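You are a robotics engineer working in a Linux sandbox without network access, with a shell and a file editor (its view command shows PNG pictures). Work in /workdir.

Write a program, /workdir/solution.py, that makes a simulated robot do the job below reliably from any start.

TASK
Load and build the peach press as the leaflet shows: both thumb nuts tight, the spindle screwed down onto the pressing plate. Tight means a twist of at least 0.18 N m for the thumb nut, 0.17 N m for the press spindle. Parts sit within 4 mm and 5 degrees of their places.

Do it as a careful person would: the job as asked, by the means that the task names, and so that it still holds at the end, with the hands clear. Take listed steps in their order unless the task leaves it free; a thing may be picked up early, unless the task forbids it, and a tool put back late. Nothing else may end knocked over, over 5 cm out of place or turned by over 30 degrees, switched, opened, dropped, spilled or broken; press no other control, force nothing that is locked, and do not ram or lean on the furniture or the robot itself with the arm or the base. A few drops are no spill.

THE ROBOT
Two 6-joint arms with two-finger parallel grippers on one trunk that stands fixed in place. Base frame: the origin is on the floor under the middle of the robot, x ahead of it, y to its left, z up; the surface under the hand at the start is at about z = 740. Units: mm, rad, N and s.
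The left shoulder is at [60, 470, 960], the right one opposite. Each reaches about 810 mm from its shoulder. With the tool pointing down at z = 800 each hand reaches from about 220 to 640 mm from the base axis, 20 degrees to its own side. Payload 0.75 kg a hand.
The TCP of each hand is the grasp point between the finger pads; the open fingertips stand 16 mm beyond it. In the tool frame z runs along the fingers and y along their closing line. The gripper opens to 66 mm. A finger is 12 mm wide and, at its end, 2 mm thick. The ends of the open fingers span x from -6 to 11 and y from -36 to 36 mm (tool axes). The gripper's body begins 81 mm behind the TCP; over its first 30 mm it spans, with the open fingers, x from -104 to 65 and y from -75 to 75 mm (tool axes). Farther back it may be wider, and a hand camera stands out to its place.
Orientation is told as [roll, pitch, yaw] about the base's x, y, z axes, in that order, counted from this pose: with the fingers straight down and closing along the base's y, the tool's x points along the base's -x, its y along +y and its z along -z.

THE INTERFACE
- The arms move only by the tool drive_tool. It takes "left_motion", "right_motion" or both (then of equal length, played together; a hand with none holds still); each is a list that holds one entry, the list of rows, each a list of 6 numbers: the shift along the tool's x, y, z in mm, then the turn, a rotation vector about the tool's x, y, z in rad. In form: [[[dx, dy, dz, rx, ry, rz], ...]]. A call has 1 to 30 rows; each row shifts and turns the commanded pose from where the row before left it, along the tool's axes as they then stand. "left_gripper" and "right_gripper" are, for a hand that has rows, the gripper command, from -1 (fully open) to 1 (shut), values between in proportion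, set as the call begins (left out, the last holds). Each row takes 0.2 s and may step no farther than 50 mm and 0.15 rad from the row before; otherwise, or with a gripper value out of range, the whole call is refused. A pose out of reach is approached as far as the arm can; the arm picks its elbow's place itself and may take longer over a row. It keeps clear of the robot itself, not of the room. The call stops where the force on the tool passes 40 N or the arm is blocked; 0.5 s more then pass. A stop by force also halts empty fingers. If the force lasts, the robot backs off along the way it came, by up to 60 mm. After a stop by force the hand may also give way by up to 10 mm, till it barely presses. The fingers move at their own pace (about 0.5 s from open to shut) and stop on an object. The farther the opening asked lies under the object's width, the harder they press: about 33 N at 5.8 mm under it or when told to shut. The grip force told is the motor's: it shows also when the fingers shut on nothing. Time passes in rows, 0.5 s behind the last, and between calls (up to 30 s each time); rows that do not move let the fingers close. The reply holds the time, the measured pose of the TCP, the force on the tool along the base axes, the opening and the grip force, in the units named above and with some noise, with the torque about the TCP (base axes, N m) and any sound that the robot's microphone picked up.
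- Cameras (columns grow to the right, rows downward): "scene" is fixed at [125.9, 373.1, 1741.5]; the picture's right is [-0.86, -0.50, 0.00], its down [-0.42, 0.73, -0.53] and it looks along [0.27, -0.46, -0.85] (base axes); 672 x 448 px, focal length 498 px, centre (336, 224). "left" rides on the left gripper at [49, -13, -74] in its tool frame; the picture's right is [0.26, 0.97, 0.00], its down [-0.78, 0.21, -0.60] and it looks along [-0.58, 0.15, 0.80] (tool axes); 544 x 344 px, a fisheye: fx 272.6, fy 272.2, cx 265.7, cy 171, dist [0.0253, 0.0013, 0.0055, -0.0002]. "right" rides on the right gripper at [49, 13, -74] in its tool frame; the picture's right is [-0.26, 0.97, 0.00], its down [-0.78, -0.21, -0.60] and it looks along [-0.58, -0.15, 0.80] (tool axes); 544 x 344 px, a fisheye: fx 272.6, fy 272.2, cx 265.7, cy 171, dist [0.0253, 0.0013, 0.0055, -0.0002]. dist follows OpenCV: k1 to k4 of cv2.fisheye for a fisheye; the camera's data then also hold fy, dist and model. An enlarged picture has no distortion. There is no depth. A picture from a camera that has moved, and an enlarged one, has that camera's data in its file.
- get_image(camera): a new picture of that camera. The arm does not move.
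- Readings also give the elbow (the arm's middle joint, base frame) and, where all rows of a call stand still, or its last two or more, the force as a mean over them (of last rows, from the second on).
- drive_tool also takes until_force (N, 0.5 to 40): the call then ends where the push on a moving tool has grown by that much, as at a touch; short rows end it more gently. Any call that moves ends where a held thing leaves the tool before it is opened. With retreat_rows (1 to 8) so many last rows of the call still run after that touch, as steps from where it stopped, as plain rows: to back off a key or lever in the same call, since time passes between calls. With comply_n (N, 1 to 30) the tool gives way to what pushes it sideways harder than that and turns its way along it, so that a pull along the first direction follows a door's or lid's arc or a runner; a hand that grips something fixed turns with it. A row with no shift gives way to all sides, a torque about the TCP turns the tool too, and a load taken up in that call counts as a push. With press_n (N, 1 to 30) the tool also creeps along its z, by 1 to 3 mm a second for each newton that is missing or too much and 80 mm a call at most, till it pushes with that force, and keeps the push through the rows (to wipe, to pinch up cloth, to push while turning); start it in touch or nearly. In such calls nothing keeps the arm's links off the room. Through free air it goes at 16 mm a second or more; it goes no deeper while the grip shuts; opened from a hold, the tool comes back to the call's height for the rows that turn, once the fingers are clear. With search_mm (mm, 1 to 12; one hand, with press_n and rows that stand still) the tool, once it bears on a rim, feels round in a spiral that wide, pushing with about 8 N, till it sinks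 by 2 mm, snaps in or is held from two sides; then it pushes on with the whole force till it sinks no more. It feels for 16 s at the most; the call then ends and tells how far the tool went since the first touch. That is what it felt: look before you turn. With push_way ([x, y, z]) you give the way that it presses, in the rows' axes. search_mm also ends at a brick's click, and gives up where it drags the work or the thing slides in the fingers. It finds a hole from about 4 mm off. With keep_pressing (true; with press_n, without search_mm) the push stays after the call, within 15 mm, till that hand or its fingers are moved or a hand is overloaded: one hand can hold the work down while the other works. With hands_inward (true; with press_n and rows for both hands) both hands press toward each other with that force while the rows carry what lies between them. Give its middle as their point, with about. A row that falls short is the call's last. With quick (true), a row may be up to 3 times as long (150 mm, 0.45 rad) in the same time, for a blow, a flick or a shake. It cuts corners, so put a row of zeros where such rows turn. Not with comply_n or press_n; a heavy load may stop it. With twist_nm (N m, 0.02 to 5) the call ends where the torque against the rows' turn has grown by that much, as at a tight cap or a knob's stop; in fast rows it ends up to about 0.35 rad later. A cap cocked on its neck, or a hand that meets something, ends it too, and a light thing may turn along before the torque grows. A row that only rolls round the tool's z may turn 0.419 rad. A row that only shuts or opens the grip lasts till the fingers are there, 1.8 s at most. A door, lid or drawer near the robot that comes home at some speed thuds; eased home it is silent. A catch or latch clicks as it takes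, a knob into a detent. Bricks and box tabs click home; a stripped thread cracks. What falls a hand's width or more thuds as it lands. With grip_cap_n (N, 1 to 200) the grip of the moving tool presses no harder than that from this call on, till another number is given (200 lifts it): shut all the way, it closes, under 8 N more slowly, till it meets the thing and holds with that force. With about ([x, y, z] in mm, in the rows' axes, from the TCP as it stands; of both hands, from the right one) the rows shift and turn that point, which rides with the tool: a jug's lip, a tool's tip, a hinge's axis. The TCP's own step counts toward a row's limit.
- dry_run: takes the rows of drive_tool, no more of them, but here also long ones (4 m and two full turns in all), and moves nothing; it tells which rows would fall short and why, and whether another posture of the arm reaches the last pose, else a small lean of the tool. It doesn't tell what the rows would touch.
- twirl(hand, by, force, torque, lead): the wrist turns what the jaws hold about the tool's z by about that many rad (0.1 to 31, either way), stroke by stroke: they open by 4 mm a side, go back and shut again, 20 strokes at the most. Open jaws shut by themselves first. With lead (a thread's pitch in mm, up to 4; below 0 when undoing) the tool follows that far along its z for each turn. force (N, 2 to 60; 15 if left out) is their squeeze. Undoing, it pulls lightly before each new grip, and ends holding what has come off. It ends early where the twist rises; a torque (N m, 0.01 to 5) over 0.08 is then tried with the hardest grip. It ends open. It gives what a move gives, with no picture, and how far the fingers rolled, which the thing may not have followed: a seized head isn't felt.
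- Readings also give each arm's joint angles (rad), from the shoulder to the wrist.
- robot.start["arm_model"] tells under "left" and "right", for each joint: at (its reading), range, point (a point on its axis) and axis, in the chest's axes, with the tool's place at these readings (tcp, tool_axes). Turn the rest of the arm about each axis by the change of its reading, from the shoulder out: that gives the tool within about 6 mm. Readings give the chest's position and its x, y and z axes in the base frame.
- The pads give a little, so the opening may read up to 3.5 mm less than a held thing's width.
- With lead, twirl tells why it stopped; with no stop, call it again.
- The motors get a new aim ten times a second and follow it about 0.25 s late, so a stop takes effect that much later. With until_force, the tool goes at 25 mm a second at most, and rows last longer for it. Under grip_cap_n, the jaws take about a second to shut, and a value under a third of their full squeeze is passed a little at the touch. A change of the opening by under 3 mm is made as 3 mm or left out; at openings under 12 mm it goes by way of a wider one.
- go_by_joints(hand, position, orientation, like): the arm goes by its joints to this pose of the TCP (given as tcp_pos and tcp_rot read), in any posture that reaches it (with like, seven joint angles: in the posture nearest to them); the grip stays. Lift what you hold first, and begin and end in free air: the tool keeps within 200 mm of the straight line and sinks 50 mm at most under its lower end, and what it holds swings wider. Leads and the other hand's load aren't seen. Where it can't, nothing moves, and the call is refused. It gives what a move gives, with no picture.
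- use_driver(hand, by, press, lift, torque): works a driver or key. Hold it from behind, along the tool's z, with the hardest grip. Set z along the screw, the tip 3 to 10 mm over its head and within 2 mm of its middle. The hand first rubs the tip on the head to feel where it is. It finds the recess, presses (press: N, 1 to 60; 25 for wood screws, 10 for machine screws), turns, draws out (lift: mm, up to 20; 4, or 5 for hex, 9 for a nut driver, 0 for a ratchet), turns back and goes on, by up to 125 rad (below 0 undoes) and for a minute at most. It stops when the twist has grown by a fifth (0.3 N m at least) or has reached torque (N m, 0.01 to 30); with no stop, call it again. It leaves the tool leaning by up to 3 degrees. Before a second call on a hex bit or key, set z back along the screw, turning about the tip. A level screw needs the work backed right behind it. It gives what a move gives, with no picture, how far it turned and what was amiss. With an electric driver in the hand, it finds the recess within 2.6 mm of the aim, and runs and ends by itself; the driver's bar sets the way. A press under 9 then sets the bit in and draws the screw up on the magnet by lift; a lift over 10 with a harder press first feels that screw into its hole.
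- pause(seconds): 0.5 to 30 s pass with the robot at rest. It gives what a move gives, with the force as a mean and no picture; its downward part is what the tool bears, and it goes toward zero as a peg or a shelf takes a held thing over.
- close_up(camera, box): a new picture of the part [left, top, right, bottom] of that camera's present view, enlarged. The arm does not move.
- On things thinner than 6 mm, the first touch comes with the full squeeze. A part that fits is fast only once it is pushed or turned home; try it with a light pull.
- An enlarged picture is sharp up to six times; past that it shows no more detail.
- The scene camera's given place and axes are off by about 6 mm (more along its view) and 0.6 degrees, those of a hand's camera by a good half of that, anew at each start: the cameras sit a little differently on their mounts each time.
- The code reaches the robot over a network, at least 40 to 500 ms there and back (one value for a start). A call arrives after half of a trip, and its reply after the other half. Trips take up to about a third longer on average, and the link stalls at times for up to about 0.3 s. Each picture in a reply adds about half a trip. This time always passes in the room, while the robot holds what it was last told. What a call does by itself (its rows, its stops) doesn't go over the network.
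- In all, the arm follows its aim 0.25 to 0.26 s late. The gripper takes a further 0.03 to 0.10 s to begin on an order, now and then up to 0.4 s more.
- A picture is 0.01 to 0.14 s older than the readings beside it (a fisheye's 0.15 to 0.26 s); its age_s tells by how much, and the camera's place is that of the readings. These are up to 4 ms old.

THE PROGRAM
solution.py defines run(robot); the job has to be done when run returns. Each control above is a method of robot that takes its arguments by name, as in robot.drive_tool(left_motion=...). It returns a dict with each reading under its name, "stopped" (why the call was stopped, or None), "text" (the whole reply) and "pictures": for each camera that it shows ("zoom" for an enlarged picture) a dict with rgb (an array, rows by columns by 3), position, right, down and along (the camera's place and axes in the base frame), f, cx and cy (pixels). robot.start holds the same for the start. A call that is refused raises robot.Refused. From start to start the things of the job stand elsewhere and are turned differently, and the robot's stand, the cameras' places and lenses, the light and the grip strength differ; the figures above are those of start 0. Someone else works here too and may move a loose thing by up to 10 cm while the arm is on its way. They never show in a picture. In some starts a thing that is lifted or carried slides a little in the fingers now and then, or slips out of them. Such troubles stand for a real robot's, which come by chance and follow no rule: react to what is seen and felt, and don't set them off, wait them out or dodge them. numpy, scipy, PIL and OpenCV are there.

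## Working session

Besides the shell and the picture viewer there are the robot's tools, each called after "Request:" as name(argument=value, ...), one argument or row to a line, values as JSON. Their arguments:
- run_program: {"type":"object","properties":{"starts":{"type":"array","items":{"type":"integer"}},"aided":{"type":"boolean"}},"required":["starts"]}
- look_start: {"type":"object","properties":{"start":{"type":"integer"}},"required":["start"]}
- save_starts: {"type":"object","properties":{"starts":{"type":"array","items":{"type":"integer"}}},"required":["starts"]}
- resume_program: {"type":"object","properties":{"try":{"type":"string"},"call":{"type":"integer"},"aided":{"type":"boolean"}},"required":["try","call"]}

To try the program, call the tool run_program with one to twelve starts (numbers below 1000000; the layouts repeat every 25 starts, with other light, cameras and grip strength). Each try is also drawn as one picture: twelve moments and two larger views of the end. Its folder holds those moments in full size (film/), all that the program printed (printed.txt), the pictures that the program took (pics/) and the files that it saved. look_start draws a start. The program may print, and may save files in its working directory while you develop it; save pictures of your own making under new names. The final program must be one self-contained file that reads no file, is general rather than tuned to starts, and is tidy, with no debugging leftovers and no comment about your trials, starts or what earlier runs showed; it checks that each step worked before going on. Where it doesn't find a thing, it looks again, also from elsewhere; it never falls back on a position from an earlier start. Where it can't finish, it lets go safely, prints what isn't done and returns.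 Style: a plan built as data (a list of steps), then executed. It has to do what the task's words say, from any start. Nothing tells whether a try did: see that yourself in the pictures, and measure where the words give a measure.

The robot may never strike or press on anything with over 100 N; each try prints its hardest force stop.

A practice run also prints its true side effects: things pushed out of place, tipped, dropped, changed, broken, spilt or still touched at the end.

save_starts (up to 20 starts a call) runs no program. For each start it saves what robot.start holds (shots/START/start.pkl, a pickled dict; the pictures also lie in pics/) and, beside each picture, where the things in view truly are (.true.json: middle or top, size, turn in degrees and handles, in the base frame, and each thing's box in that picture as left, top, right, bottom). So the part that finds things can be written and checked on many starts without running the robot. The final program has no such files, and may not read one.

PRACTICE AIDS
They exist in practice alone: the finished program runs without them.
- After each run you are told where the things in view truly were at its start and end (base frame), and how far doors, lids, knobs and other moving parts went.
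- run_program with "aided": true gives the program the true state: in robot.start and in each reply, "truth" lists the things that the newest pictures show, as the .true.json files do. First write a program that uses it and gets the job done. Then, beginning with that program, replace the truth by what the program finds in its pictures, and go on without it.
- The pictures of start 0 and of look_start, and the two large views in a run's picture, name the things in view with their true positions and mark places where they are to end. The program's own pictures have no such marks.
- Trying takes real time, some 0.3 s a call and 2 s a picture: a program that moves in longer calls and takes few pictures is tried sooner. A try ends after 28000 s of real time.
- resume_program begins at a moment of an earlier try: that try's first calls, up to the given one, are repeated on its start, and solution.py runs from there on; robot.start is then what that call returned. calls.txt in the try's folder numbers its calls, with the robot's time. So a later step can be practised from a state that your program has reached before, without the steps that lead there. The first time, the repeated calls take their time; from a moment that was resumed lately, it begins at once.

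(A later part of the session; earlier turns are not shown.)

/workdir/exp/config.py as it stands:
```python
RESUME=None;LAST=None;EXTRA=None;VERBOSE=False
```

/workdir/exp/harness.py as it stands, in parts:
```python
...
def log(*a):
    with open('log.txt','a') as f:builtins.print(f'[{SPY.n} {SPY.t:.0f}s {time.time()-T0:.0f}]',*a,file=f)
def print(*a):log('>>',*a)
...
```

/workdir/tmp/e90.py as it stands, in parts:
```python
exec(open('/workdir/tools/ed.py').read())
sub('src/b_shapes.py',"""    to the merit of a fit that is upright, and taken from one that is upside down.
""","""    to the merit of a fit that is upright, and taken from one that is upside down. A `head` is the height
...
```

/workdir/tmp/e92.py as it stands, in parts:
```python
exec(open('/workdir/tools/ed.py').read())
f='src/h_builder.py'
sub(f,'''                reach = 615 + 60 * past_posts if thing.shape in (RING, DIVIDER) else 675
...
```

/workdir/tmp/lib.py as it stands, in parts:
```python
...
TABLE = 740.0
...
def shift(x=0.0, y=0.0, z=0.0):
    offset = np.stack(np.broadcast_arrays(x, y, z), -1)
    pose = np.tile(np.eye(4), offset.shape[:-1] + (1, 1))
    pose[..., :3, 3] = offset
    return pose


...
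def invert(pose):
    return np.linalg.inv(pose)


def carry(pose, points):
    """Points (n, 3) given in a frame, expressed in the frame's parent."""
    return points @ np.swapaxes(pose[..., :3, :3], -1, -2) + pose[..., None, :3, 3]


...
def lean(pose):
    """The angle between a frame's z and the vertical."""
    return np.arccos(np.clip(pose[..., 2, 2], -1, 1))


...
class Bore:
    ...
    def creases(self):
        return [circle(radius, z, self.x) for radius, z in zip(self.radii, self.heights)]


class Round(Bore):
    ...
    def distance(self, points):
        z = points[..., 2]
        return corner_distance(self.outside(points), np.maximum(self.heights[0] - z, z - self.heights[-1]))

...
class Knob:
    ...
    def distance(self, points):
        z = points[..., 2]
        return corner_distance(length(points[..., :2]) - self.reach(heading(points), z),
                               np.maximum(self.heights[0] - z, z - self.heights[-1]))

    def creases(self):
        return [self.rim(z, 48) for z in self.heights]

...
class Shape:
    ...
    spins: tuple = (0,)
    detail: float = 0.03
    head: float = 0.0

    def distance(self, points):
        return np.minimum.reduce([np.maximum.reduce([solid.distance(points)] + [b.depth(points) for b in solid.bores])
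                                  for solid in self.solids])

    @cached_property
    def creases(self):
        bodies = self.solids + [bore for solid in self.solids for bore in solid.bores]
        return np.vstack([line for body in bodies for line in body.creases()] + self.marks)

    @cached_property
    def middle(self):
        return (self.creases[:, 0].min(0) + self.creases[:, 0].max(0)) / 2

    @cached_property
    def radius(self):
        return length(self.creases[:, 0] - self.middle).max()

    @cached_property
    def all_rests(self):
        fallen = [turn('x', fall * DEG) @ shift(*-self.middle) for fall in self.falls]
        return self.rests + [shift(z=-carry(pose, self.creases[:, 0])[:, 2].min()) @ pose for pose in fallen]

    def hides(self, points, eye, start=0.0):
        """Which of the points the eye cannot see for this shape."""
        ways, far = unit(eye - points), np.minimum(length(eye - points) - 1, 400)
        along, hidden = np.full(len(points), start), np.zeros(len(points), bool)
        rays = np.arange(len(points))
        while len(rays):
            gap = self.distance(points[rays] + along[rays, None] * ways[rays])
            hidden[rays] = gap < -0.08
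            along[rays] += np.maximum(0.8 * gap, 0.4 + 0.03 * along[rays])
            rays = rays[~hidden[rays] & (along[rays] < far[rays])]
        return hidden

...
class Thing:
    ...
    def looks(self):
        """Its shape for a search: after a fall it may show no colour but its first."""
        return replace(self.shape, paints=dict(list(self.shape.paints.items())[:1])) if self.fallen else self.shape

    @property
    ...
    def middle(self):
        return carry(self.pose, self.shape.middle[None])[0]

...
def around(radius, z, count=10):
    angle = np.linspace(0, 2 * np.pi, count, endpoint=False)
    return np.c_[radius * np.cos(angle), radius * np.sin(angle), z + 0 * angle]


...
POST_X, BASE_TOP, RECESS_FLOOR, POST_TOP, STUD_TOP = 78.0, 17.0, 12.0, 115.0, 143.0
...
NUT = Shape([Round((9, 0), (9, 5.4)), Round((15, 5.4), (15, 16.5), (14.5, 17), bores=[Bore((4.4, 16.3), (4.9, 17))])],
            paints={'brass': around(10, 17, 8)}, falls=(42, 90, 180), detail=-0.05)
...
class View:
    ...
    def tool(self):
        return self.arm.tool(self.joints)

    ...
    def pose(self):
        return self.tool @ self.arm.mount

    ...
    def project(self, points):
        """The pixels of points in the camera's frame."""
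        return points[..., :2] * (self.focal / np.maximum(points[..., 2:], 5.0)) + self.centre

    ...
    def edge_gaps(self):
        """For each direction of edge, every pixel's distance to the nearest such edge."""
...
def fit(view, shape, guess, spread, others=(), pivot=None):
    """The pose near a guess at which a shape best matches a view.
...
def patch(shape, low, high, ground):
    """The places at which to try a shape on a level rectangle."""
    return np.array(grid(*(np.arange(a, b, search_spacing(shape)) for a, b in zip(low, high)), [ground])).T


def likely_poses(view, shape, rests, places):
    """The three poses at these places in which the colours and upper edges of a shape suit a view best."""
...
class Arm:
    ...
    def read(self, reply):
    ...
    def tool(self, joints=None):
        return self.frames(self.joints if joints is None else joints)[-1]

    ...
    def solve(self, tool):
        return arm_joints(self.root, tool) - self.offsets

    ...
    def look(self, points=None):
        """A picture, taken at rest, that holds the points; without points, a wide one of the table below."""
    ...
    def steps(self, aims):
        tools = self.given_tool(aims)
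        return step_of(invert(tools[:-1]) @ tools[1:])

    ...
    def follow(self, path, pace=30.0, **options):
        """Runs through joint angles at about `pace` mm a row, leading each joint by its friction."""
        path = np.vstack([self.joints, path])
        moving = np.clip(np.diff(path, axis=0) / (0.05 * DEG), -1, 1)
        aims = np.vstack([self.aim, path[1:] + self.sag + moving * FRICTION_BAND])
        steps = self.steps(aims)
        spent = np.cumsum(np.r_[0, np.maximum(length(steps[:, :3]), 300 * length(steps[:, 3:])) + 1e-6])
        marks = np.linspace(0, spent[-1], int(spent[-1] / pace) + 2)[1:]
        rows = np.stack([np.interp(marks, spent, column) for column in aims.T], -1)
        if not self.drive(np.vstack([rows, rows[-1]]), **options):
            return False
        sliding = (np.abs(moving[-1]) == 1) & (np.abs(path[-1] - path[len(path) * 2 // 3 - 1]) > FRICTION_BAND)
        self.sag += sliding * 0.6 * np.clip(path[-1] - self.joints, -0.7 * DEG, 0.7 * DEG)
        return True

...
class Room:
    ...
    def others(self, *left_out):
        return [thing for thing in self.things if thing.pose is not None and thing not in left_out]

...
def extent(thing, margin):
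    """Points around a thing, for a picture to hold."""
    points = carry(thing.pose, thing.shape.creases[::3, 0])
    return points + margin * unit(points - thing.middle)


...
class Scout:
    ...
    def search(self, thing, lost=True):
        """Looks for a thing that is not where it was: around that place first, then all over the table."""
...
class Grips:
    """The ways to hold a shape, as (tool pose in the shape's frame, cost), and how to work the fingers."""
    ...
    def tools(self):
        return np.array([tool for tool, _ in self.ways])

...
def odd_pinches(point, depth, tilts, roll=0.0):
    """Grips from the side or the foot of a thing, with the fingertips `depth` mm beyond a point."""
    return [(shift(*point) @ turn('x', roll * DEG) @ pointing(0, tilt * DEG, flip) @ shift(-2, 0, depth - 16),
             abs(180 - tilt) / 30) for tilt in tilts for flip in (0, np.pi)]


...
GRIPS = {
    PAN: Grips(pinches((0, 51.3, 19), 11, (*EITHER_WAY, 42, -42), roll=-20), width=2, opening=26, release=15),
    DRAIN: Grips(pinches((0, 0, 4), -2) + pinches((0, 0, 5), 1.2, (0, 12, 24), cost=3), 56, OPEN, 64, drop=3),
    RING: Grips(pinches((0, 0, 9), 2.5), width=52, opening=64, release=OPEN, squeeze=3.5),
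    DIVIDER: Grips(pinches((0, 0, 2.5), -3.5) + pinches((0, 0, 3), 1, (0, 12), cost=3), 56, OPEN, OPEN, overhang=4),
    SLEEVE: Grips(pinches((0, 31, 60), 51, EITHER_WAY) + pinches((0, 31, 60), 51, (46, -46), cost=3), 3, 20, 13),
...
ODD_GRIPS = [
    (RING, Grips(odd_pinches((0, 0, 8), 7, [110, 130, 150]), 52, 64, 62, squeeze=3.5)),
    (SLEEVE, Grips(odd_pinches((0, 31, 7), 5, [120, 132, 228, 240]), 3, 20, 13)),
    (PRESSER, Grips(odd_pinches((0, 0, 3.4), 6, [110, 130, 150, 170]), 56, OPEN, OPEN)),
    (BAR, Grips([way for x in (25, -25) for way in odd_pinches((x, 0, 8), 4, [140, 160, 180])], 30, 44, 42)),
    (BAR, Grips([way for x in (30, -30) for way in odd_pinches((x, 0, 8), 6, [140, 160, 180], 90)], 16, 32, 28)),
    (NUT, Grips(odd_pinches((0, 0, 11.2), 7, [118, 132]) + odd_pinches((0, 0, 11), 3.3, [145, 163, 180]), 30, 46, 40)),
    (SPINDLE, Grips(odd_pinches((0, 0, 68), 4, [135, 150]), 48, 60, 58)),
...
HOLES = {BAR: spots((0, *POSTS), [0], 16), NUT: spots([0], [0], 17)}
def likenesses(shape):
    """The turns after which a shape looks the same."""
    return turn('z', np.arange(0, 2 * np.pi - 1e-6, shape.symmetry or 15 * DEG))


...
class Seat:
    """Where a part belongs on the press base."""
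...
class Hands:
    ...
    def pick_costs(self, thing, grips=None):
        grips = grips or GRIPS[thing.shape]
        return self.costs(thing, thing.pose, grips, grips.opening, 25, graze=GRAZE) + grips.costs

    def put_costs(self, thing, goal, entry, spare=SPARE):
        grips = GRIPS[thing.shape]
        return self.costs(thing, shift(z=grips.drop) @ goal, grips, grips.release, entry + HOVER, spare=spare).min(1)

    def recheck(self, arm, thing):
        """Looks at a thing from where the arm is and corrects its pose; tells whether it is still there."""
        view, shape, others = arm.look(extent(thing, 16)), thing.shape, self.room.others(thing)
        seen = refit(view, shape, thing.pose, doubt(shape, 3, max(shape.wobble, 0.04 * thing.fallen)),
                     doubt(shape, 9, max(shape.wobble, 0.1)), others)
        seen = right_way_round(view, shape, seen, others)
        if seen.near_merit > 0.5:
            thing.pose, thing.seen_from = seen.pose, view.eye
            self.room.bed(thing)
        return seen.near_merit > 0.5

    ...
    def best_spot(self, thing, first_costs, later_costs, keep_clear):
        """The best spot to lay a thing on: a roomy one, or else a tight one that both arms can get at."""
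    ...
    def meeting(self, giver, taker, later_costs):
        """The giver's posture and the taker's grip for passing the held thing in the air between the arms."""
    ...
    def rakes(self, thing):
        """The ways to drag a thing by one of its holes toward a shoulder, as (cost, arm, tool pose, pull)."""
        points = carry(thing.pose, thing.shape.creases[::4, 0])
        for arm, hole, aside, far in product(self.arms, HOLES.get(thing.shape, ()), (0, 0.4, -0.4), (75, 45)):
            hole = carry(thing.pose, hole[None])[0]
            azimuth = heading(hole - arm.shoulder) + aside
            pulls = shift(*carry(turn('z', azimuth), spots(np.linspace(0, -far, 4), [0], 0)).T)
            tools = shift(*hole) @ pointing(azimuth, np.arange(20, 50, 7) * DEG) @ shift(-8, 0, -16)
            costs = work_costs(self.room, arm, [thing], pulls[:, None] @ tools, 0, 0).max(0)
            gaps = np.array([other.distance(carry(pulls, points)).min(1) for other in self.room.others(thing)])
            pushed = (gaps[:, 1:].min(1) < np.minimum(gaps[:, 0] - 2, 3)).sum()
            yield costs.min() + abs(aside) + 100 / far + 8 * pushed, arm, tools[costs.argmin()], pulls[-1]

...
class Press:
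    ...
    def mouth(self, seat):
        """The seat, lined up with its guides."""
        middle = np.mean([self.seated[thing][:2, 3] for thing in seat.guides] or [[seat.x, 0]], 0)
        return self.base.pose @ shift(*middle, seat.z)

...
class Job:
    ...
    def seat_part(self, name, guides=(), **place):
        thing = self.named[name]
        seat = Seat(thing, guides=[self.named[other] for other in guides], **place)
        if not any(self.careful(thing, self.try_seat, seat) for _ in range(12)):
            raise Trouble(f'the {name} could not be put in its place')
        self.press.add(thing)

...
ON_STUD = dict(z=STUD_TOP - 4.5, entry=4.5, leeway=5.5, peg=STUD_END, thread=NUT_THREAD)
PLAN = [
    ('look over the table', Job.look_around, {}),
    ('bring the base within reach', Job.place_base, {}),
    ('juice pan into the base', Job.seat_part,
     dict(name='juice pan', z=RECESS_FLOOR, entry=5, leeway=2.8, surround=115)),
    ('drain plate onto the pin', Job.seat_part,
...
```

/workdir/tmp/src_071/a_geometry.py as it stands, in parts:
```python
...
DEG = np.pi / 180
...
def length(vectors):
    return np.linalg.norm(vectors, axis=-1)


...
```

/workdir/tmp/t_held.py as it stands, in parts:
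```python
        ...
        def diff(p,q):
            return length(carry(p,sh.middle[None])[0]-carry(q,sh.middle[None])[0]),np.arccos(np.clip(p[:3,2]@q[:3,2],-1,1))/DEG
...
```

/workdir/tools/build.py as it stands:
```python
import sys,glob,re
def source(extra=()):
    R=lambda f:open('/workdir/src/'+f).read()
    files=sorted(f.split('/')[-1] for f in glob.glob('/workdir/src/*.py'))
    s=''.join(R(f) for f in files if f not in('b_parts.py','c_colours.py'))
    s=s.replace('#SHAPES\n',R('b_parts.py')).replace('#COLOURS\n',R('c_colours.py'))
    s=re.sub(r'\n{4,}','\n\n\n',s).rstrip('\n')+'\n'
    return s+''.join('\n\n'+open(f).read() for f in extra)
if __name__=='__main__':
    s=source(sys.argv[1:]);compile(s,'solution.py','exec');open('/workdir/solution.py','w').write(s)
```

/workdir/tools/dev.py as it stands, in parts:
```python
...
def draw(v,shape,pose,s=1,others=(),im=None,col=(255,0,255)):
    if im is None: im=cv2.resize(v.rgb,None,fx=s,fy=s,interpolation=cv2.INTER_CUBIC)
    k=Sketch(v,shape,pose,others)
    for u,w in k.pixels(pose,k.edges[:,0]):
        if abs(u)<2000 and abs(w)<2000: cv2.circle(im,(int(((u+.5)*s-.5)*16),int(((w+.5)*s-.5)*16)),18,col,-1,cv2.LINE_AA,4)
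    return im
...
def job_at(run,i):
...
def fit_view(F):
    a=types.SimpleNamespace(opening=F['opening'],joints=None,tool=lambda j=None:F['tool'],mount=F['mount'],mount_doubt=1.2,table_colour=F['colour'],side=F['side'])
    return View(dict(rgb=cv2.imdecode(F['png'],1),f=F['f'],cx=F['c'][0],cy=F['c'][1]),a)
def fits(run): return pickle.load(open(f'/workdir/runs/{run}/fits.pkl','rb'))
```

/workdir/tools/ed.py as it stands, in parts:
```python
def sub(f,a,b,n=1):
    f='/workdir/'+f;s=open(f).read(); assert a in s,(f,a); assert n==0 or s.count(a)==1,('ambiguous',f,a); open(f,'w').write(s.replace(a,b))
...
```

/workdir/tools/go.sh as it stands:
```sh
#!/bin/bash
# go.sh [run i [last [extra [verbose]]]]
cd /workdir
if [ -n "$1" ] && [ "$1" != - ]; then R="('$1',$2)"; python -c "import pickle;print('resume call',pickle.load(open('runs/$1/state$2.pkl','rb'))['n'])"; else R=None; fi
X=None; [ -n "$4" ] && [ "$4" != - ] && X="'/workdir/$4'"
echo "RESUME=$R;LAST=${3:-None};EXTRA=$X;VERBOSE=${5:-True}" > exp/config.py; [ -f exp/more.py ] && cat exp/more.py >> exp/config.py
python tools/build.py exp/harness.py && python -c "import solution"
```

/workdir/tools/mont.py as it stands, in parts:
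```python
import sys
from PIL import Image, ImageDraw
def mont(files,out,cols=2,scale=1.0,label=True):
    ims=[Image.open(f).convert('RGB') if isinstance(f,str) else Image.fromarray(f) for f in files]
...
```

```bash
cd /workdir && cat > tmp/t92.py <<'EOF'
exec(open('/workdir/tools/dev.py').read())
F=fits('071_start135');job=job_at('071_start135',99);nut=job.named['first thumb nut'];oth=job.room.others(nut)
T=[f for f in F if f['n']==748][0]['pose'];ims=[]
for n,d in ((737,(0,0,0)),(772,(5,14,0)),(787,(5,14,0))):
    c=[f for f in F if f['n']==n];v=fit_view(c[0]);G=shift(*d)@T
    s=fit(v,NUT,G,[3,3,1,.02,.02,.12],oth);m=carry(s.pose,NUT.middle[None])[0]
    print(n,round(s.near_merit,2),round(s.edges,2),round(s.paint,2),m,s.pose[:3,2],v.eye,v.focal)
    u=(v.project(carry(invert(v.pose),m[None]))[0]*3).astype(int)
    b=draw(v,NUT,s.pose,3)
    e=cv2.resize(np.dstack([(v.edge_gaps.min(0)<.5)*255]*3).astype(np.uint8),None,fx=3,fy=3)
    ims.append(np.vstack([x[u[1]-270:u[1]+270,u[0]-270:u[0]+270] for x in (b,e)]))
cv2.imwrite('tmp/o.png',np.hstack(ims)[...,::-1])
EOF
python tmp/t92.py
```

```text
737 0.17 0.19 0.62 [ 362.21 -205.47  753.93] [-0.17 -0.98 -0.04] [ 309.33 -228.75  974.91] 1264.3
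772 0.3 0.32 0.64 [ 372.43 -196.55  753.8 ] [-0.31 -0.95 -0.01] [ 323.64 -224.19  965.25] 1256.2
787 0.17 0.18 0.77 [ 372.63 -194.28  754.31] [-0.17 -0.99 -0.03] [ 321.14 -224.06  974.33] 1239.0
```

View /workdir/tmp/o.png

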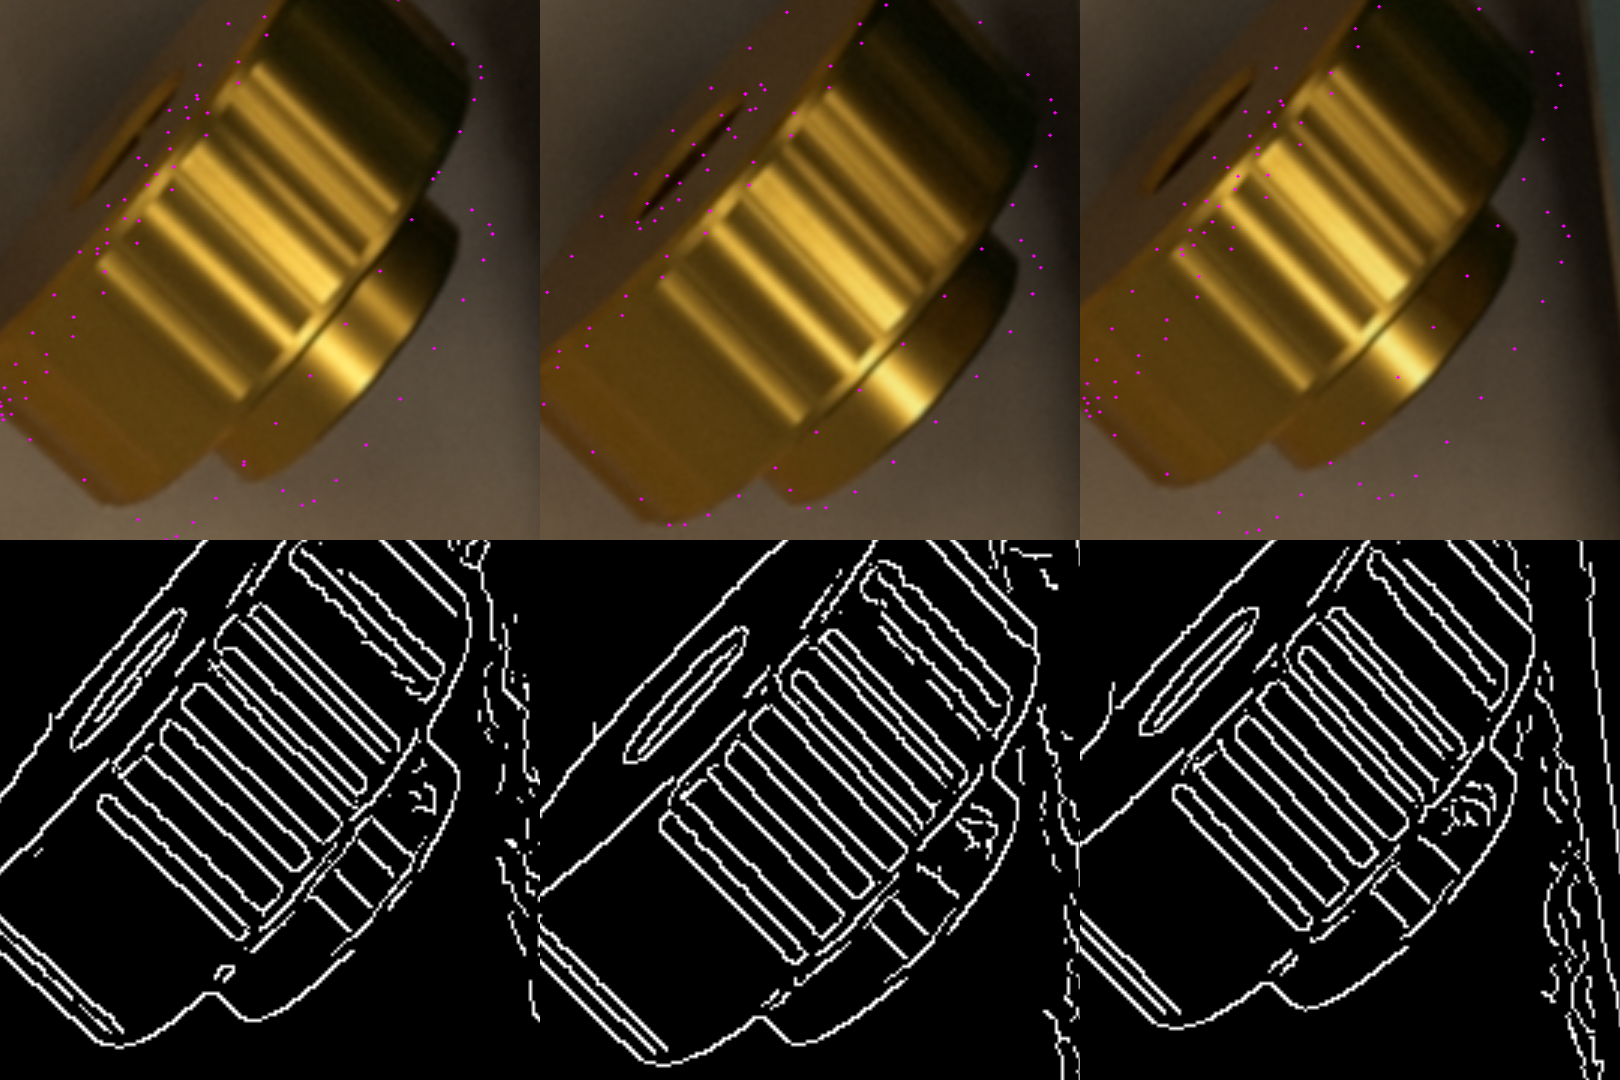

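```bash
cd /workdir && cat > tmp/t93.py <<'EOF'
exec(open('/workdir/tools/dev.py').read())
F=fits('071_start135');job=job_at('071_start135',99);nut=job.named['first thumb nut'];oth=job.room.others(nut);nut.fallen=True
T=[f for f in F if f['n']==748][0]['pose']
for marks in (around(10,17,8),around(10,11,8),np.vstack([around(11,11,8),around(5,3,3)])):
  sh=replace(NUT,paints={'brass':marks});print('--')
  for n in (737,744,772,787,793,800,816,930,936,1111):
    c=[f for f in F if f['n']==n];v=fit_view(c[0]);last=c[-1]['guess'];middle=carry(last,NUT.middle[None])[0]
    ground=max(carry(last,NUT.creases[:,0])[:,2].min()-3,TABLE);places=patch(sh,middle[:2]-30,middle[:2]+30,ground)
    g=[p for rest in nut.bare_rests for _,p in likely_poses(v,sh,[rest],places)[:2]]
    fs=[fit(v,sh,x,[3,3,4,.12,.12,.12],oth) for x in g+[last]]
    s=max(fs,key=lambda s:s.near_merit+sh.detail*np.cos(lean(s.pose)));m=carry(s.pose,NUT.middle[None])[0]
    t=fit(v,sh,shift(*((0,0,0) if n<750 else (6,13,0)))@T,[3,3,4,.12,.12,.12],oth)
    print(n,round(s.near_merit,2),round(s.paint,2),m,s.pose[:3,2],'from truth',round(t.near_merit,2),carry(t.pose,NUT.middle[None])[0],t.pose[:3,2])
EOF
python tmp/t93.py; cat src/c_colours.py; cat tools/survey_check.py
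```

```text
--
737 0.42 0.82 [ 360.9  -211.67  750.7 ] [ 0.26  0.97 -0.01] from truth 0.38 [ 363.19 -205.74  752.43] [-0.25 -0.96 -0.12]
744 0.45 1.0 [ 364.14 -205.02  746.45] [-0.25 -0.96 -0.12] from truth 0.4 [ 363.81 -205.25  747.86] [-0.25 -0.96 -0.12]
772 0.54 0.88 [ 362.66 -187.64  753.61] [ 0.61 -0.79 -0.04] from truth 0.33 [ 373.94 -195.06  753.43] [-0.28 -0.95 -0.16]
787 0.43 0.88 [ 370.32 -202.45  756.43] [ 0.33  0.95 -0.01] from truth 0.4 [ 373.87 -194.76  753.2 ] [-0.21 -0.97 -0.14]
793 0.4 0.89 [ 370.01 -202.95  757.79] [0.31 0.95 0.01] from truth 0.36 [ 373.93 -195.22  752.69] [-0.25 -0.96 -0.14]
800 0.54 0.78 [ 362.1  -188.75  755.54] [ 0.61 -0.79 -0.04] from truth 0.36 [ 373.69 -194.83  754.41] [-0.2  -0.97 -0.15]
816 0.39 0.88 [ 370.83 -202.67  755.01] [ 0.33  0.95 -0.01] from truth 0.33 [ 373.85 -195.5   752.94] [-0.29 -0.95 -0.15]
930 0.4 0.88 [ 370.75 -202.5   754.48] [ 0.33  0.95 -0.01] from truth 0.41 [ 373.59 -195.51  752.75] [-0.27 -0.95 -0.14]
936 0.53 0.83 [ 361.95 -188.29  754.43] [ 0.61 -0.79 -0.04] from truth 0.33 [ 372.58 -194.29  752.8 ] [-0.19 -0.97 -0.15]
1111 0.51 0.78 [ 361.23 -188.37  756.36] [ 0.61 -0.79 -0.02] from truth 0.38 [ 373.75 -195.24  752.59] [-0.23 -0.96 -0.14]
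--
737 0.66 0.88 [ 361.99 -207.42  753.69] [-0.29 -0.96  0.  ] from truth 0.6 [ 362.05 -207.42  753.48] [-0.29 -0.96  0.  ]
744 0.61 0.88 [ 362.03 -207.24  754.02] [-0.29 -0.96 -0.  ] from truth 0.6 [ 362.1  -207.19  753.43] [-0.29 -0.96  0.  ]
772 0.68 0.88 [ 373.05 -197.3   753.26] [-0.32 -0.95  0.  ] from truth 0.63 [ 372.92 -197.3   753.52] [-0.32 -0.95  0.  ]
787 0.68 0.88 [ 372.85 -197.35  753.34] [-0.32 -0.95 -0.  ] from truth 0.66 [ 372.74 -197.36  753.69] [-0.32 -0.95  0.  ]
793 0.67 0.88 [ 372.68 -197.59  754.  ] [-0.32 -0.95  0.  ] from truth 0.66 [ 372.65 -197.58  754.02] [-0.32 -0.95  0.  ]
800 0.68 0.88 [ 373.2  -197.72  753.65] [-0.32 -0.95  0.  ] from truth 0.66 [ 373.08 -197.7   753.79] [-0.32 -0.95 -0.  ]
816 0.69 0.88 [ 372.95 -197.65  753.14] [-0.32 -0.95  0.  ] from truth 0.64 [ 372.85 -197.62  753.15] [-0.32 -0.95  0.  ]
930 0.66 0.88 [ 372.66 -197.55  753.19] [-0.32 -0.95  0.  ] from truth 0.64 [ 372.56 -197.55  753.4 ] [-0.32 -0.95  0.  ]
936 0.66 0.88 [ 372.68 -197.53  753.6 ] [-0.32 -0.95 -0.  ] from truth 0.64 [ 372.56 -197.53  753.86] [-0.32 -0.95 -0.  ]
1111 0.66 0.88 [ 372.43 -197.7   753.88] [-0.32 -0.95 -0.  ] from truth 0.62 [ 372.42 -197.69  753.74] [-0.32 -0.95  0.  ]
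--
737 0.66 0.87 [ 362.   -207.44  753.77] [-0.29 -0.96  0.  ] from truth 0.59 [ 362.06 -207.45  753.7 ] [-0.29 -0.96  0.  ]
744 0.6 0.85 [ 362.   -207.24  754.13] [-0.29 -0.96 -0.  ] from truth 0.6 [ 362.17 -207.18  753.25] [-0.28 -0.96  0.  ]
772 0.68 0.92 [ 372.98 -197.33  753.52] [-0.32 -0.95 -0.  ] from truth 0.62 [ 372.87 -197.31  753.66] [-0.32 -0.95  0.  ]
787 0.67 0.89 [ 372.84 -197.36  753.36] [-0.32 -0.95 -0.  ] from truth 0.65 [ 372.65 -197.35  753.82] [-0.32 -0.95 -0.  ]
793 0.67 0.89 [ 372.81 -197.59  753.72] [-0.32 -0.95  0.  ] from truth 0.67 [ 372.6  -197.63  754.49] [-0.32 -0.95 -0.  ]
800 0.68 0.89 [ 373.22 -197.72  753.61] [-0.32 -0.95 -0.  ] from truth 0.65 [ 373.04 -197.73  754.08] [-0.32 -0.95 -0.  ]
816 0.68 0.89 [ 372.96 -197.64  753.08] [-0.32 -0.95  0.  ] from truth 0.64 [ 372.85 -197.65  753.31] [-0.32 -0.95  0.  ]
930 0.67 0.92 [ 372.67 -197.55  753.16] [-0.32 -0.95  0.  ] from truth 0.64 [ 372.52 -197.56  753.59] [-0.32 -0.95  0.  ]
936 0.66 0.89 [ 372.68 -197.54  753.66] [-0.32 -0.95 -0.  ] from truth 0.64 [ 372.57 -197.54  753.92] [-0.32 -0.95 -0.  ]
1111 0.66 0.9 [ 372.47 -197.71  753.81] [-0.32 -0.95  0.  ] from truth 0.63 [ 372.45 -197.69  753.68] [-0.32 -0.95  0.  ]
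# The ranges of redness, blueness and brightness, counted from those of the table.
COLOURS = {'green': ((-0.9, -0.28), (0.0, 0.25), (-1.4, 0.1)),
           'white': ((-0.3, -0.09), (0.17, 0.45), (-0.15, 1.0)),
           'grey': ((-0.3, -0.09), (0.17, 0.45), (-0.7, 1.0)),
           'slate': ((-0.22, -0.07), (0.15, 0.35), (-1.8, -0.55)),
           'peach': ((-0.05, 0.3), (-1.7, -0.3), (-0.3, 0.9)),
           'brass': ((-0.15, 0.22), (-1.4, -0.35), (-0.9, 0.7)),
           'red': ((0.55, 1.5), (-0.25, 0.3), (-1.4, 0.3)),
           'brown': ((0.08, 0.22), (-0.22, 0.05), (-0.8, 0.15)),
           'wood': ((-0.06, 0.09), (-0.15, 0.1), (-0.8, 0.45))}
SHINY = ('brass', 'peach')    # these may be washed out by a highlight
FINGER_CORNERS = np.array([(x, y, z) for z, low, high, thick in ((16, -3, 8, 2), (0, -8, 13, 9), (-29, -21, 22, 22),
                                                                 (-48, -28, 28, 28))
                           for x in (low, high) for y in (0, thick)], float)
# survey_check.py RUN... : reruns the finding on recorded surveys and compares with the truth
import sys,os
os.environ['OMP_NUM_THREADS']='1';os.environ['OPENBLAS_NUM_THREADS']='1'
exec(open('/workdir/tools/dev.py').read())
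import json,lib,multiprocessing as mp
cv2.setNumThreads(1)
def true_of(run):
    s=int(run.split('start')[1])%25;out={}
    for f in glob.glob(f'/workdir/shots/{s}/**/*.true.json',recursive=True):
        T=json.load(open(f))
        for x in (T['things'] if isinstance(T,dict) else T):out.setdefault(x['name'],set()).add(tuple(x.get('centre',x.get('middle'))))
    return out
def views_of(job,run):
    V=[]
    for d in pickle.load(open(f'/workdir/runs/{run}/survey.pkl','rb')):
        a=job.arms[d['side']=='right'];a.joints=d['joints'];a.opening=66
        V.append(View(dict(rgb=cv2.imdecode(d['png'],1),f=d['f'],cx=d['c'][0],cy=d['c'][1]),a))
    for a in job.arms:a.mount_doubt=6
    for v in V:v.free
    return V
def check(run):
    job=job_at(run,1);V=views_of(job,run)[:8];T=true_of(run);t0=time.time()
    for t in job.room.things:
        if t is not job.base:t.pose=None
    job.scout.confirm=lambda t:True
    missing=job.scout.find_all(V) if hasattr(job.scout,'find_all') else [t for t in job.room.things if t.pose is None and not job.scout.find(t,V)]
    out=[]
    for t in job.room.things:
        if t.pose is None:out.append(f'{t.name} MISSING');continue
        job.room.bed(t)
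        tr=T.get(t.name.replace('first ','').replace('second ',''))
        if not tr:continue
        e=min(length(np.array(c[:2])-t.middle[:2]) for c in tr)
        m=getattr(t,'merit',0)
        if e>(14 if t.name!='leaflet' else 45) or 0<m<0.52:out.append(f'{t.name} off {e:.0f} merit {m:.2f}')
    return f'{run} {time.time()-t0:.0f}s '+'; '.join(out)
if __name__=='__main__':
    runs=sys.argv[1:] or sorted(f.split('/')[-2] for f in glob.glob('/workdir/runs/*/survey.pkl') if os.path.getsize(f)>1e5 and os.path.exists(f.replace('survey','state1')))
    with mp.Pool(2) as p:
        for r in p.imap(check,runs):print(r,flush=True)
```

```bash
cd /workdir && cat > tmp/e1.py <<'EOF'
exec(open('/workdir/tools/ed.py').read())
sub('b_shapes','''        """Its shape for a search: after a fall it may show no colour but its first."""
        return replace(self.shape, paints=dict(list(self.shape.paints.items())[:1])) if self.fallen else self.shape
''','''        return self.shape.tumbled if self.fallen else self.shape
''')
sub('b_shapes','''    def hides(self, points, eye, start=0.0):
''','''    @cached_property
    def tumbled(self):
        """The shape with no colour but its first, marked inside its body so that it shows from any side."""
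        paints = {name: min((marks - [0, 0, depth] for depth in range(7)), key=lambda sunk: self.distance(sunk).max())
                  for name, marks in list(self.paints.items())[:1]}
        return replace(self, paints=paints)

    def hides(self, points, eye, start=0.0):
''')
sub('h_builder','''view, shape, others = arm.look(extent(thing, 16)), thing.shape, self.room.others(thing)''','''view, shape, others = arm.look(extent(thing, 16)), thing.looks, self.room.others(thing)''')
sub('h_builder','''        points = carry(thing.pose, thing.shape.creases[::4, 0])
        for arm, hole, aside, far in product(self.arms, HOLES.get(thing.shape, ()), (0, 0.4, -0.4), (75, 45)):
''','''        points = carry(thing.pose, thing.shape.creases[::4, 0])
        holes = HOLES.get(thing.shape, ()) if lean(thing.pose) < 35 * DEG else ()
        for arm, hole, aside, far in product(self.arms, holes, (0, 0.4, -0.4), (75, 45)):
''')
sub('g_grips','''    (NUT, Grips(odd_pinches((0, 0, 11.2)''','''    (NUT, Grips(odd_pinches((0, 0, 8.5), -1, [180], 90), 17, 31, 27)),
    (NUT, Grips(odd_pinches((0, 0, 11.2)''')
sub('d_arm','''        """Runs through joint angles at about `pace` mm a row, leading each joint by its friction."""
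''','''        """Runs through joint angles at about `pace` mm a row, leading each joint by its friction.

        The straighter the elbow, the more slowly it is bent, as its effort then reads as a great force.
        """
''')
sub('d_arm','''        spent = np.cumsum(np.r_[0, np.maximum(length(steps[:, :3]), 300 * length(steps[:, 3:])) + 1e-6])
''','''        bends = np.abs(np.diff(aims[:, 2])) / np.maximum(aims[1:, 2], 0.3) ** 2
        sizes = np.maximum.reduce([length(steps[:, :3]), 300 * length(steps[:, 3:]), 6 * pace * bends])
        spent = np.cumsum(np.r_[0, sizes + 1e-6])
''')
EOF
cat tools/ed.py; python tmp/e1.py; grep -n "def lean" -A4 src/a_geometry.py
cat > tmp/t94.py <<'EOF'
exec(open('/workdir/tools/dev.py').read())
F=fits('071_start135');job=job_at('071_start135',99);nut=job.named['first thumb nut'];nut.fallen=True
nut.pose=[f for f in F if f['n']==748][0]['pose']
for sh in GRIPS:print([ (k,(m-list(sh.paints.values())[0])[0,2]) for k,m in sh.tumbled.paints.items()])
for sh,g in [(NUT,GRIPS[NUT])]+ODD_GRIPS:
    if sh is NUT:c=job.hands.pick_costs(nut,g);print(g.width,c.min((1,2)),np.isfinite(c).sum((1,2)))
g=[g for sh,g in ODD_GRIPS if sh is NUT][0];c=job.hands.pick_costs(nut,g);side,turned,way=np.unravel_index(c.argmin(),c.shape)
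grip=likenesses(NUT)[turned]@g.tools[way];print(nut.pose@grip,g.tools[way])
arm=job.arms[side];arm.held,arm.in_hand,arm.grips=nut,invert(grip),g;arm.opening=16;arm.joints=arm.solve(shift(z=25)@nut.pose@grip)
G=GRIPS[NUT];seat=Seat(nut,x=POST_X,**ON_STUD);put=job.hands.put_costs(nut,job.press.mouth(seat),seat.entry)+G.sight_costs
first=np.array([G.costs+(np.inf if o is arm else 0) for o in job.arms]);cost,spot,pc=job.hands.best_spot(nut,first,put,());print(cost,spot[:3,3],pc)
t=time.time();p,gr=job.hands.meeting(arm,job.arms[1-side],pc[1-side]);print(p,gr,time.time()-t)
EOF
python tmp/t94.py
```

```text
def sub(f,a,b,n=1):
    f='/workdir/'+f;s=open(f).read(); assert a in s,(f,a); assert n==0 or s.count(a)==1,('ambiguous',f,a); open(f,'w').write(s.replace(a,b))
def cut(f,a,b,new):
    f='/workdir/'+f;s=open(f).read();i=s.index(a);j=s.index(b,i) if b else len(s);open(f,'w').write(s[:i]+new+s[j:])
90:def lean(pose):
91-    """The angle between a frame's z and the vertical."""
92-    return np.arccos(np.clip(pose[..., 2, 2], -1, 1))
93-
94-Traceback (most recent call last):
  File "/workdir/tmp/e1.py", line 2, in <module>
    sub('b_shapes','''        """Its shape for a search: after a fall it may show no colour but its first."""
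    ~~~^^^^^^^^^^^^^^^^^^^^^^^^^^^^^^^^^^^^^^^^^^^^^^^^^^^^^^^^^^^^^^^^^^^^^^^^^^^^^^^^^^^^^^^^^^^^^^^^^^^^^^
            return replace(self.shape, paints=dict(list(self.shape.paints.items())[:1])) if self.fallen else self.shape
            ^^^^^^^^^^^^^^^^^^^^^^^^^^^^^^^^^^^^^^^^^^^^^^^^^^^^^^^^^^^^^^^^^^^^^^^^^^^^^^^^^^^^^^^^^^^^^^^^^^^^^^^^^^^
    ''','''        return self.shape.tumbled if self.fallen else self.shape
    ^^^^^^^^^^^^^^^^^^^^^^^^^^^^^^^^^^^^^^^^^^^^^^^^^^^^^^^^^^^^^^^^^^^^^^^
    ''')
    ^^^^
  File "<string>", line 2, in sub
FileNotFoundError: [Errno 2] No such file or directory: '/workdir/b_shapes'
Traceback (most recent call last):
  File "/workdir/tmp/t94.py", line 4, in <module>
    for sh in GRIPS:print([ (k,(m-list(sh.paints.values())[0])[0,2]) for k,m in sh.tumbled.paints.items()])
                                                                                ^^^^^^^^^^
AttributeError: 'Shape' object has no attribute 'tumbled'
```

```bash
cd /workdir && sed -i -E "s/^sub\('([a-z_]+)'/sub('src\/\1.py'/" tmp/e1.py && python tmp/e1.py && python tmp/t94.py
```

```text
[('grey', np.float64(-3.0))]
[('slate', np.float64(-2.0))]
[('peach', np.float64(-6.0))]
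[('white', np.float64(-2.0))]
[]
[('brown', np.float64(-3.0))]
[('green', np.float64(-5.0))]
[('brass', np.float64(-5.0))]
[('red', np.float64(0.0))]
30 [inf inf] [0 0]
17 [inf 0.7] [0 6]
30 [inf inf] [0 0]
[[  -0.78    0.29   -0.55  374.24]
 [   0.24    0.96    0.17 -210.62]
 [   0.57    0.     -0.82  767.03]
 [   0.      0.      0.      1.  ]] [[-1.  -0.   0.   2. ]
 [ 0.  -0.  -1.  17. ]
 [ 0.  -1.   0.   8.5]
 [ 0.   0.   0.   1. ]]
2.877713965547666 [303.   1. 740.] [[0.76 0.76 0.73 0.75 0.75 0.75 0.82 0.8  0.92  inf]
 [0.67 0.67 0.74 0.81 0.91  inf  inf  inf  inf  inf]]
[0.48 0.53 1.57 1.13 1.35 2.62] [[-0.49 -0.87  0.1   0.04]
 [-0.85  0.5   0.18  0.08]
 [-0.21  0.   -0.98 20.21]
 [ 0.    0.    0.    1.  ]] 3.402125597000122
```

```bash
cd /workdir && cat > exp/x8.py <<'EOF'
r=robot.pause(seconds=.5)
for a in job.arms:a.read(r);a.aim_known=False;a.aim=a.joints
nut=job.named['first thumb nut'];nut.fallen=True;nut.pose=shift(*job.arms[1].tool()[:3,3]-[0,0,19])
job.scout.search(nut);log('nut at',nut.middle,nut.pose[:3,2])
for i in (11,):
    title,action,details=PLAN[i];log('==',i,title);action(job,**details)
log('== end2')
EOF
cat exp/more.py 2>/dev/null; tools/go.sh 071_start135 11 11 exp/x8.py False; sed -n 722,727p runs/071_start135/calls.txt | cut -c1-150
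```

```text
resume call 706
722 1086.9 s drive_tool
723 1090.1 s drive_tool
724 1091.0 s drive_tool
725 1092.4 s drive_tool
726 1093.4 s go_by_joints
727 1094.9 s drive_tool
```

Request:
resume_program(
  try="071_start135",
  call=725,
)

```text
start 135: the program ran to its end; ended at 1403 s after 184 calls; force stops 5, the hardest at 40 N; side effects: none; picture: runs/072_start135/film.png
truly, at the start (base frame, mm): press base middle [329.0, -138.0, 811.0], turned -143.0 degrees; juice pan middle [280.0, 102.0, 753.0], turned 177.0 degrees; drain plate middle [502.0, 264.0, 764.0], turned -106.0 degrees; press sleeve middle [278.0, 243.0, 773.0], turned -175.0 degrees; peach ring middle [296.0, -369.0, 752.0], turned -88.0 degrees; divider plate middle [525.0, 346.0, 762.0], turned -106.0 degrees; peach ring middle [298.0, -445.0, 752.0], turned -88.0 degrees; pressing plate middle [478.0, 182.0, 779.0], turned -106.0 degrees; cross bar middle [606.0, -96.0, 748.0], turned 119.0 degrees; thumb nut middle [506.0, -306.0, 748.0], turned 48.0 degrees; thumb nut middle [414.0, -308.0, 748.0], turned 8.0 degrees; press spindle middle [605.0, -366.0, 758.0], turned 52.0 degrees; fruit dish middle [297.0, -407.0, 744.0], turned -88.0 degrees; plate board middle [502.0, 264.0, 750.0], turned -106.0 degrees
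truly, at the end (base frame, mm): press base middle [329.0, -138.0, 811.0], turned -143.0 degrees; juice pan middle [330.0, -138.0, 765.0], turned -100.0 degrees; press sleeve middle [329.0, -137.0, 789.0], turned 26.0 degrees; peach ring middle [329.0, -135.0, 793.0], turned -52.0 degrees; pressing plate middle [328.0, -139.0, 820.0], turned -176.0 degrees; cross bar middle [328.0, -138.0, 863.0], turned -142.0 degrees; thumb nut middle [391.0, -90.0, 879.0], turned -103.0 degrees; thumb nut middle [414.0, -308.0, 748.0], turned 8.0 degrees; press spindle middle [605.0, -366.0, 758.0], turned 52.0 degrees; fruit dish middle [297.0, -407.0, 744.0], turned -88.0 degrees; spindle rest middle [600.0, -315.0, 760.0], turned -79.0 degrees; leaflet middle [781.0, -60.0, 873.0], turned -90.0 degrees; plate board middle [502.0, 264.0, 750.0], turned -106.0 degrees
```

```bash
cd /workdir; grep -v "find_caught\|stroke\|  measure " runs/072_start135/log.txt | cut -c1-150 | head -70
```

```text
[706 0s 797] == end
[707 1094s 797] >> first thumb nut: looking for it again
[718 1108s 807]   examine NUT e0.16 p0.62 s1.00 moved [-1.2  2.  -1.7] [-2.2  3.  -0.6] 
[718 1108s 807]   examine NUT e0.14 p0.50 s1.00 moved [ 1.8 -5.8 -2.1] [-1.5 -0.2 -1.8] 
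[718 1108s 808]   examine NUT e0.20 p0.88 s1.00 moved [ 1.4  1.3 -0.2] [ 2.8 -7.2  0.1] 
[718 1108s 808]   examine NUT e0.16 p0.75 s1.00 moved [ 1.5 -0.6 -1.9] [-3.4 -7.9  0.1] 
[718 1108s 808]   examine NUT e0.65 p0.88 s1.00 moved [ 0.1 -1.   0.3] [ 0.   1.7 -0. ] 
[718 1108s 809]   examine NUT e0.41 p0.97 s1.00 moved [-0.9 -0.7 -2.8] [-6.9 -3.  -0. ] 
[718 1108s 809]   examine NUT e0.14 p0.77 s1.00 moved [-0.9  1.5  0.6] [ 6.9 -1.1  0.1] 
[718 1108s 809]   examine NUT e0.21 p0.60 s1.00 moved [ 7.5  4.7 -2.9] [ 5.9  4.3 -0. ] 
[718 1108s 810]   examine NUT e0.65 p0.88 s1.00 moved [ 0.1 -0.8  0.3] [ 0.1  1.7 -0. ] 
[718 1108s 810] nut at [ 361.8 -207.6  754.9] [-0.3 -1.   0. ]
[718 1108s 810] == 11 first thumb nut, tight
[723 1146s 850]   recheck NUT e0.71 p0.13 s1.00 moved [ 1.6 -0.6  0.5] [ 0.7 -0.3  0. ] 
[723 1146s 851]   recheck NUT e0.70 p0.13 s1.00 moved [ 1.6 -0.5  0.7] [ 0.8 -0.3 -0. ] 
[740 1166s 873]   grip right 28.9 33.3 tilt 47 q [0.35, 0.56, 2.23, 1.56, 0.71, -2.3]
[746 1178s 880]   measure_load NUT e0.80 p1.00 s0.74 moved [-3.8 -1.1 -2.4] [ 0.2  0.3 -1. ] 
[746 1178s 880]   measure_load NUT e0.82 p1.00 s0.74 moved [-3.9 -1.1 -2.5] [ 0.2  0.5 -1.4] 
[751 1184s 886]   onto_pegs STUD_END e0.72 p1.00 s1.00 moved [-0.   0.1  0.3] [ 0.   0.1 -0. ] 
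[770 1204s 902]   measure_load NUT e0.84 p1.00 s0.74 moved [-0.1 -0.1 -0. ] [-0.9  0.5 -0. ] 
[770 1204s 903]   measure_load NUT e0.85 p1.00 s0.74 moved [0.  0.3 0.3] [-0.1 -0.2 -0. ] 
[775 1211s 908]   is_seated NUT e0.75 p1.00 s1.00 moved [0.2 0.5 0.5] [-0. -0.  0.] 
[788 1235s 922]   grip right 27.8 15.6 tilt 0 q [0.88, 0.57, 1.28, -0.04, 1.25, -2.8]
[801 1257s 956]   grip right 27.6 15.8 tilt 0 q [0.88, 0.57, 1.28, -0.03, 1.26, -2.8]
[814 1278s 1001]   grip right 27.8 15.9 tilt 1 q [0.88, 0.58, 1.27, -0.03, 1.26, -2.8]
[825 1296s 1045]   grip right 27.6 15.5 tilt 1 q [0.88, 0.59, 1.26, -0.03, 1.27, -2.8]
[835 1314s 1090]   grip right 27.6 15.3 tilt 1 q [0.88, 0.59, 1.27, -0.03, 1.27, -2.8]
[847 1334s 1133]   grip right 27.8 16.1 tilt 1 q [0.88, 0.59, 1.26, -0.04, 1.27, -2.8]
[858 1360s 1211]   grip right 27.8 15.9 tilt 1 q [0.88, 0.59, 1.27, -0.03, 1.26, -2.79]
[861 1370s 1256] !! drive_tool ['stops so far: 5, the hardest at 40 N', 'stopped in row 8 (right hand): the torque grew by the amount asked; the comma
[874 1386s 1274]   grip right 28.1 32.6 tilt 1 q [0.88, 0.59, 1.27, -0.03, 1.26, -2.66]
[887 1399s 1331]   tighten 0.37 19 left 0.1 1/0 2/1 0/3 3/3 3/5 4/8 5/11 9/13 6/16 12/17 16/20 18/21 27/24 34/25 35/26 42/27
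[890 1403s 1334] >> first thumb nut: tight at 0.37 N m
[890 1403s 1334] == end2
```

```bash
cd /workdir && cat > exp/x9.py <<'EOF'
r=robot.pause(seconds=.5)
for a in job.arms:a.read(r);a.aim_known=False;a.aim=a.joints
nut=job.named['first thumb nut'];nut.fallen=True;nut.pose=shift(*job.arms[1].tool()[:3,3]-[0,0,19])
job.scout.search(nut);log('nut at',nut.middle,nut.pose[:3,2])
keep=job.hands.pick_costs
job.hands.pick_costs=lambda t,g=None:keep(t,g)+(np.inf if t is nut and lean(t.pose)>1 and (g is None or g.width==30) else 0)
title,action,details=PLAN[11];job.seat_part(**details)
log('== end2')
EOF
tools/go.sh 071_start135 11 11 exp/x9.py False
```

```text
resume call 706
```

Request:
resume_program(
  try="071_start135",
  call=725,
)

```text
start 135: the program ran to its end; ended at 1285 s after 131 calls; force stops 0; side effects: none; picture: runs/073_start135/film.png
truly, at the start (base frame, mm): press base middle [329.0, -138.0, 811.0], turned -143.0 degrees; juice pan middle [280.0, 102.0, 753.0], turned 177.0 degrees; drain plate middle [502.0, 264.0, 764.0], turned -106.0 degrees; press sleeve middle [278.0, 243.0, 773.0], turned -175.0 degrees; peach ring middle [296.0, -369.0, 752.0], turned -88.0 degrees; divider plate middle [525.0, 346.0, 762.0], turned -106.0 degrees; peach ring middle [298.0, -445.0, 752.0], turned -88.0 degrees; pressing plate middle [478.0, 182.0, 779.0], turned -106.0 degrees; cross bar middle [606.0, -96.0, 748.0], turned 119.0 degrees; thumb nut middle [506.0, -306.0, 748.0], turned 48.0 degrees; thumb nut middle [414.0, -308.0, 748.0], turned 8.0 degrees; press spindle middle [605.0, -366.0, 758.0], turned 52.0 degrees; fruit dish middle [297.0, -407.0, 744.0], turned -88.0 degrees; plate board middle [502.0,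 264.0, 750.0], turned -106.0 degrees
truly, at the end (base frame, mm): press base middle [329.0, -138.0, 811.0], turned -143.0 degrees; juice pan middle [330.0, -138.0, 765.0], turned -100.0 degrees; press sleeve middle [328.0, -137.0, 789.0], turned 26.0 degrees; peach ring middle [329.0, -135.0, 793.0], turned -52.0 degrees; pressing plate middle [328.0, -139.0, 820.0], turned -176.0 degrees; cross bar middle [328.0, -138.0, 863.0], turned -142.0 degrees; thumb nut middle [390.0, -91.0, 887.0], turned -64.0 degrees; thumb nut middle [414.0, -308.0, 748.0], turned 8.0 degrees; press spindle middle [605.0, -366.0, 758.0], turned 52.0 degrees; fruit dish middle [297.0, -407.0, 744.0], turned -88.0 degrees; spindle rest middle [600.0, -315.0, 760.0], turned -79.0 degrees; leaflet middle [781.0, -60.0, 873.0], turned -90.0 degrees; plate board middle [502.0, 264.0, 750.0], turned -106.0 degrees
```

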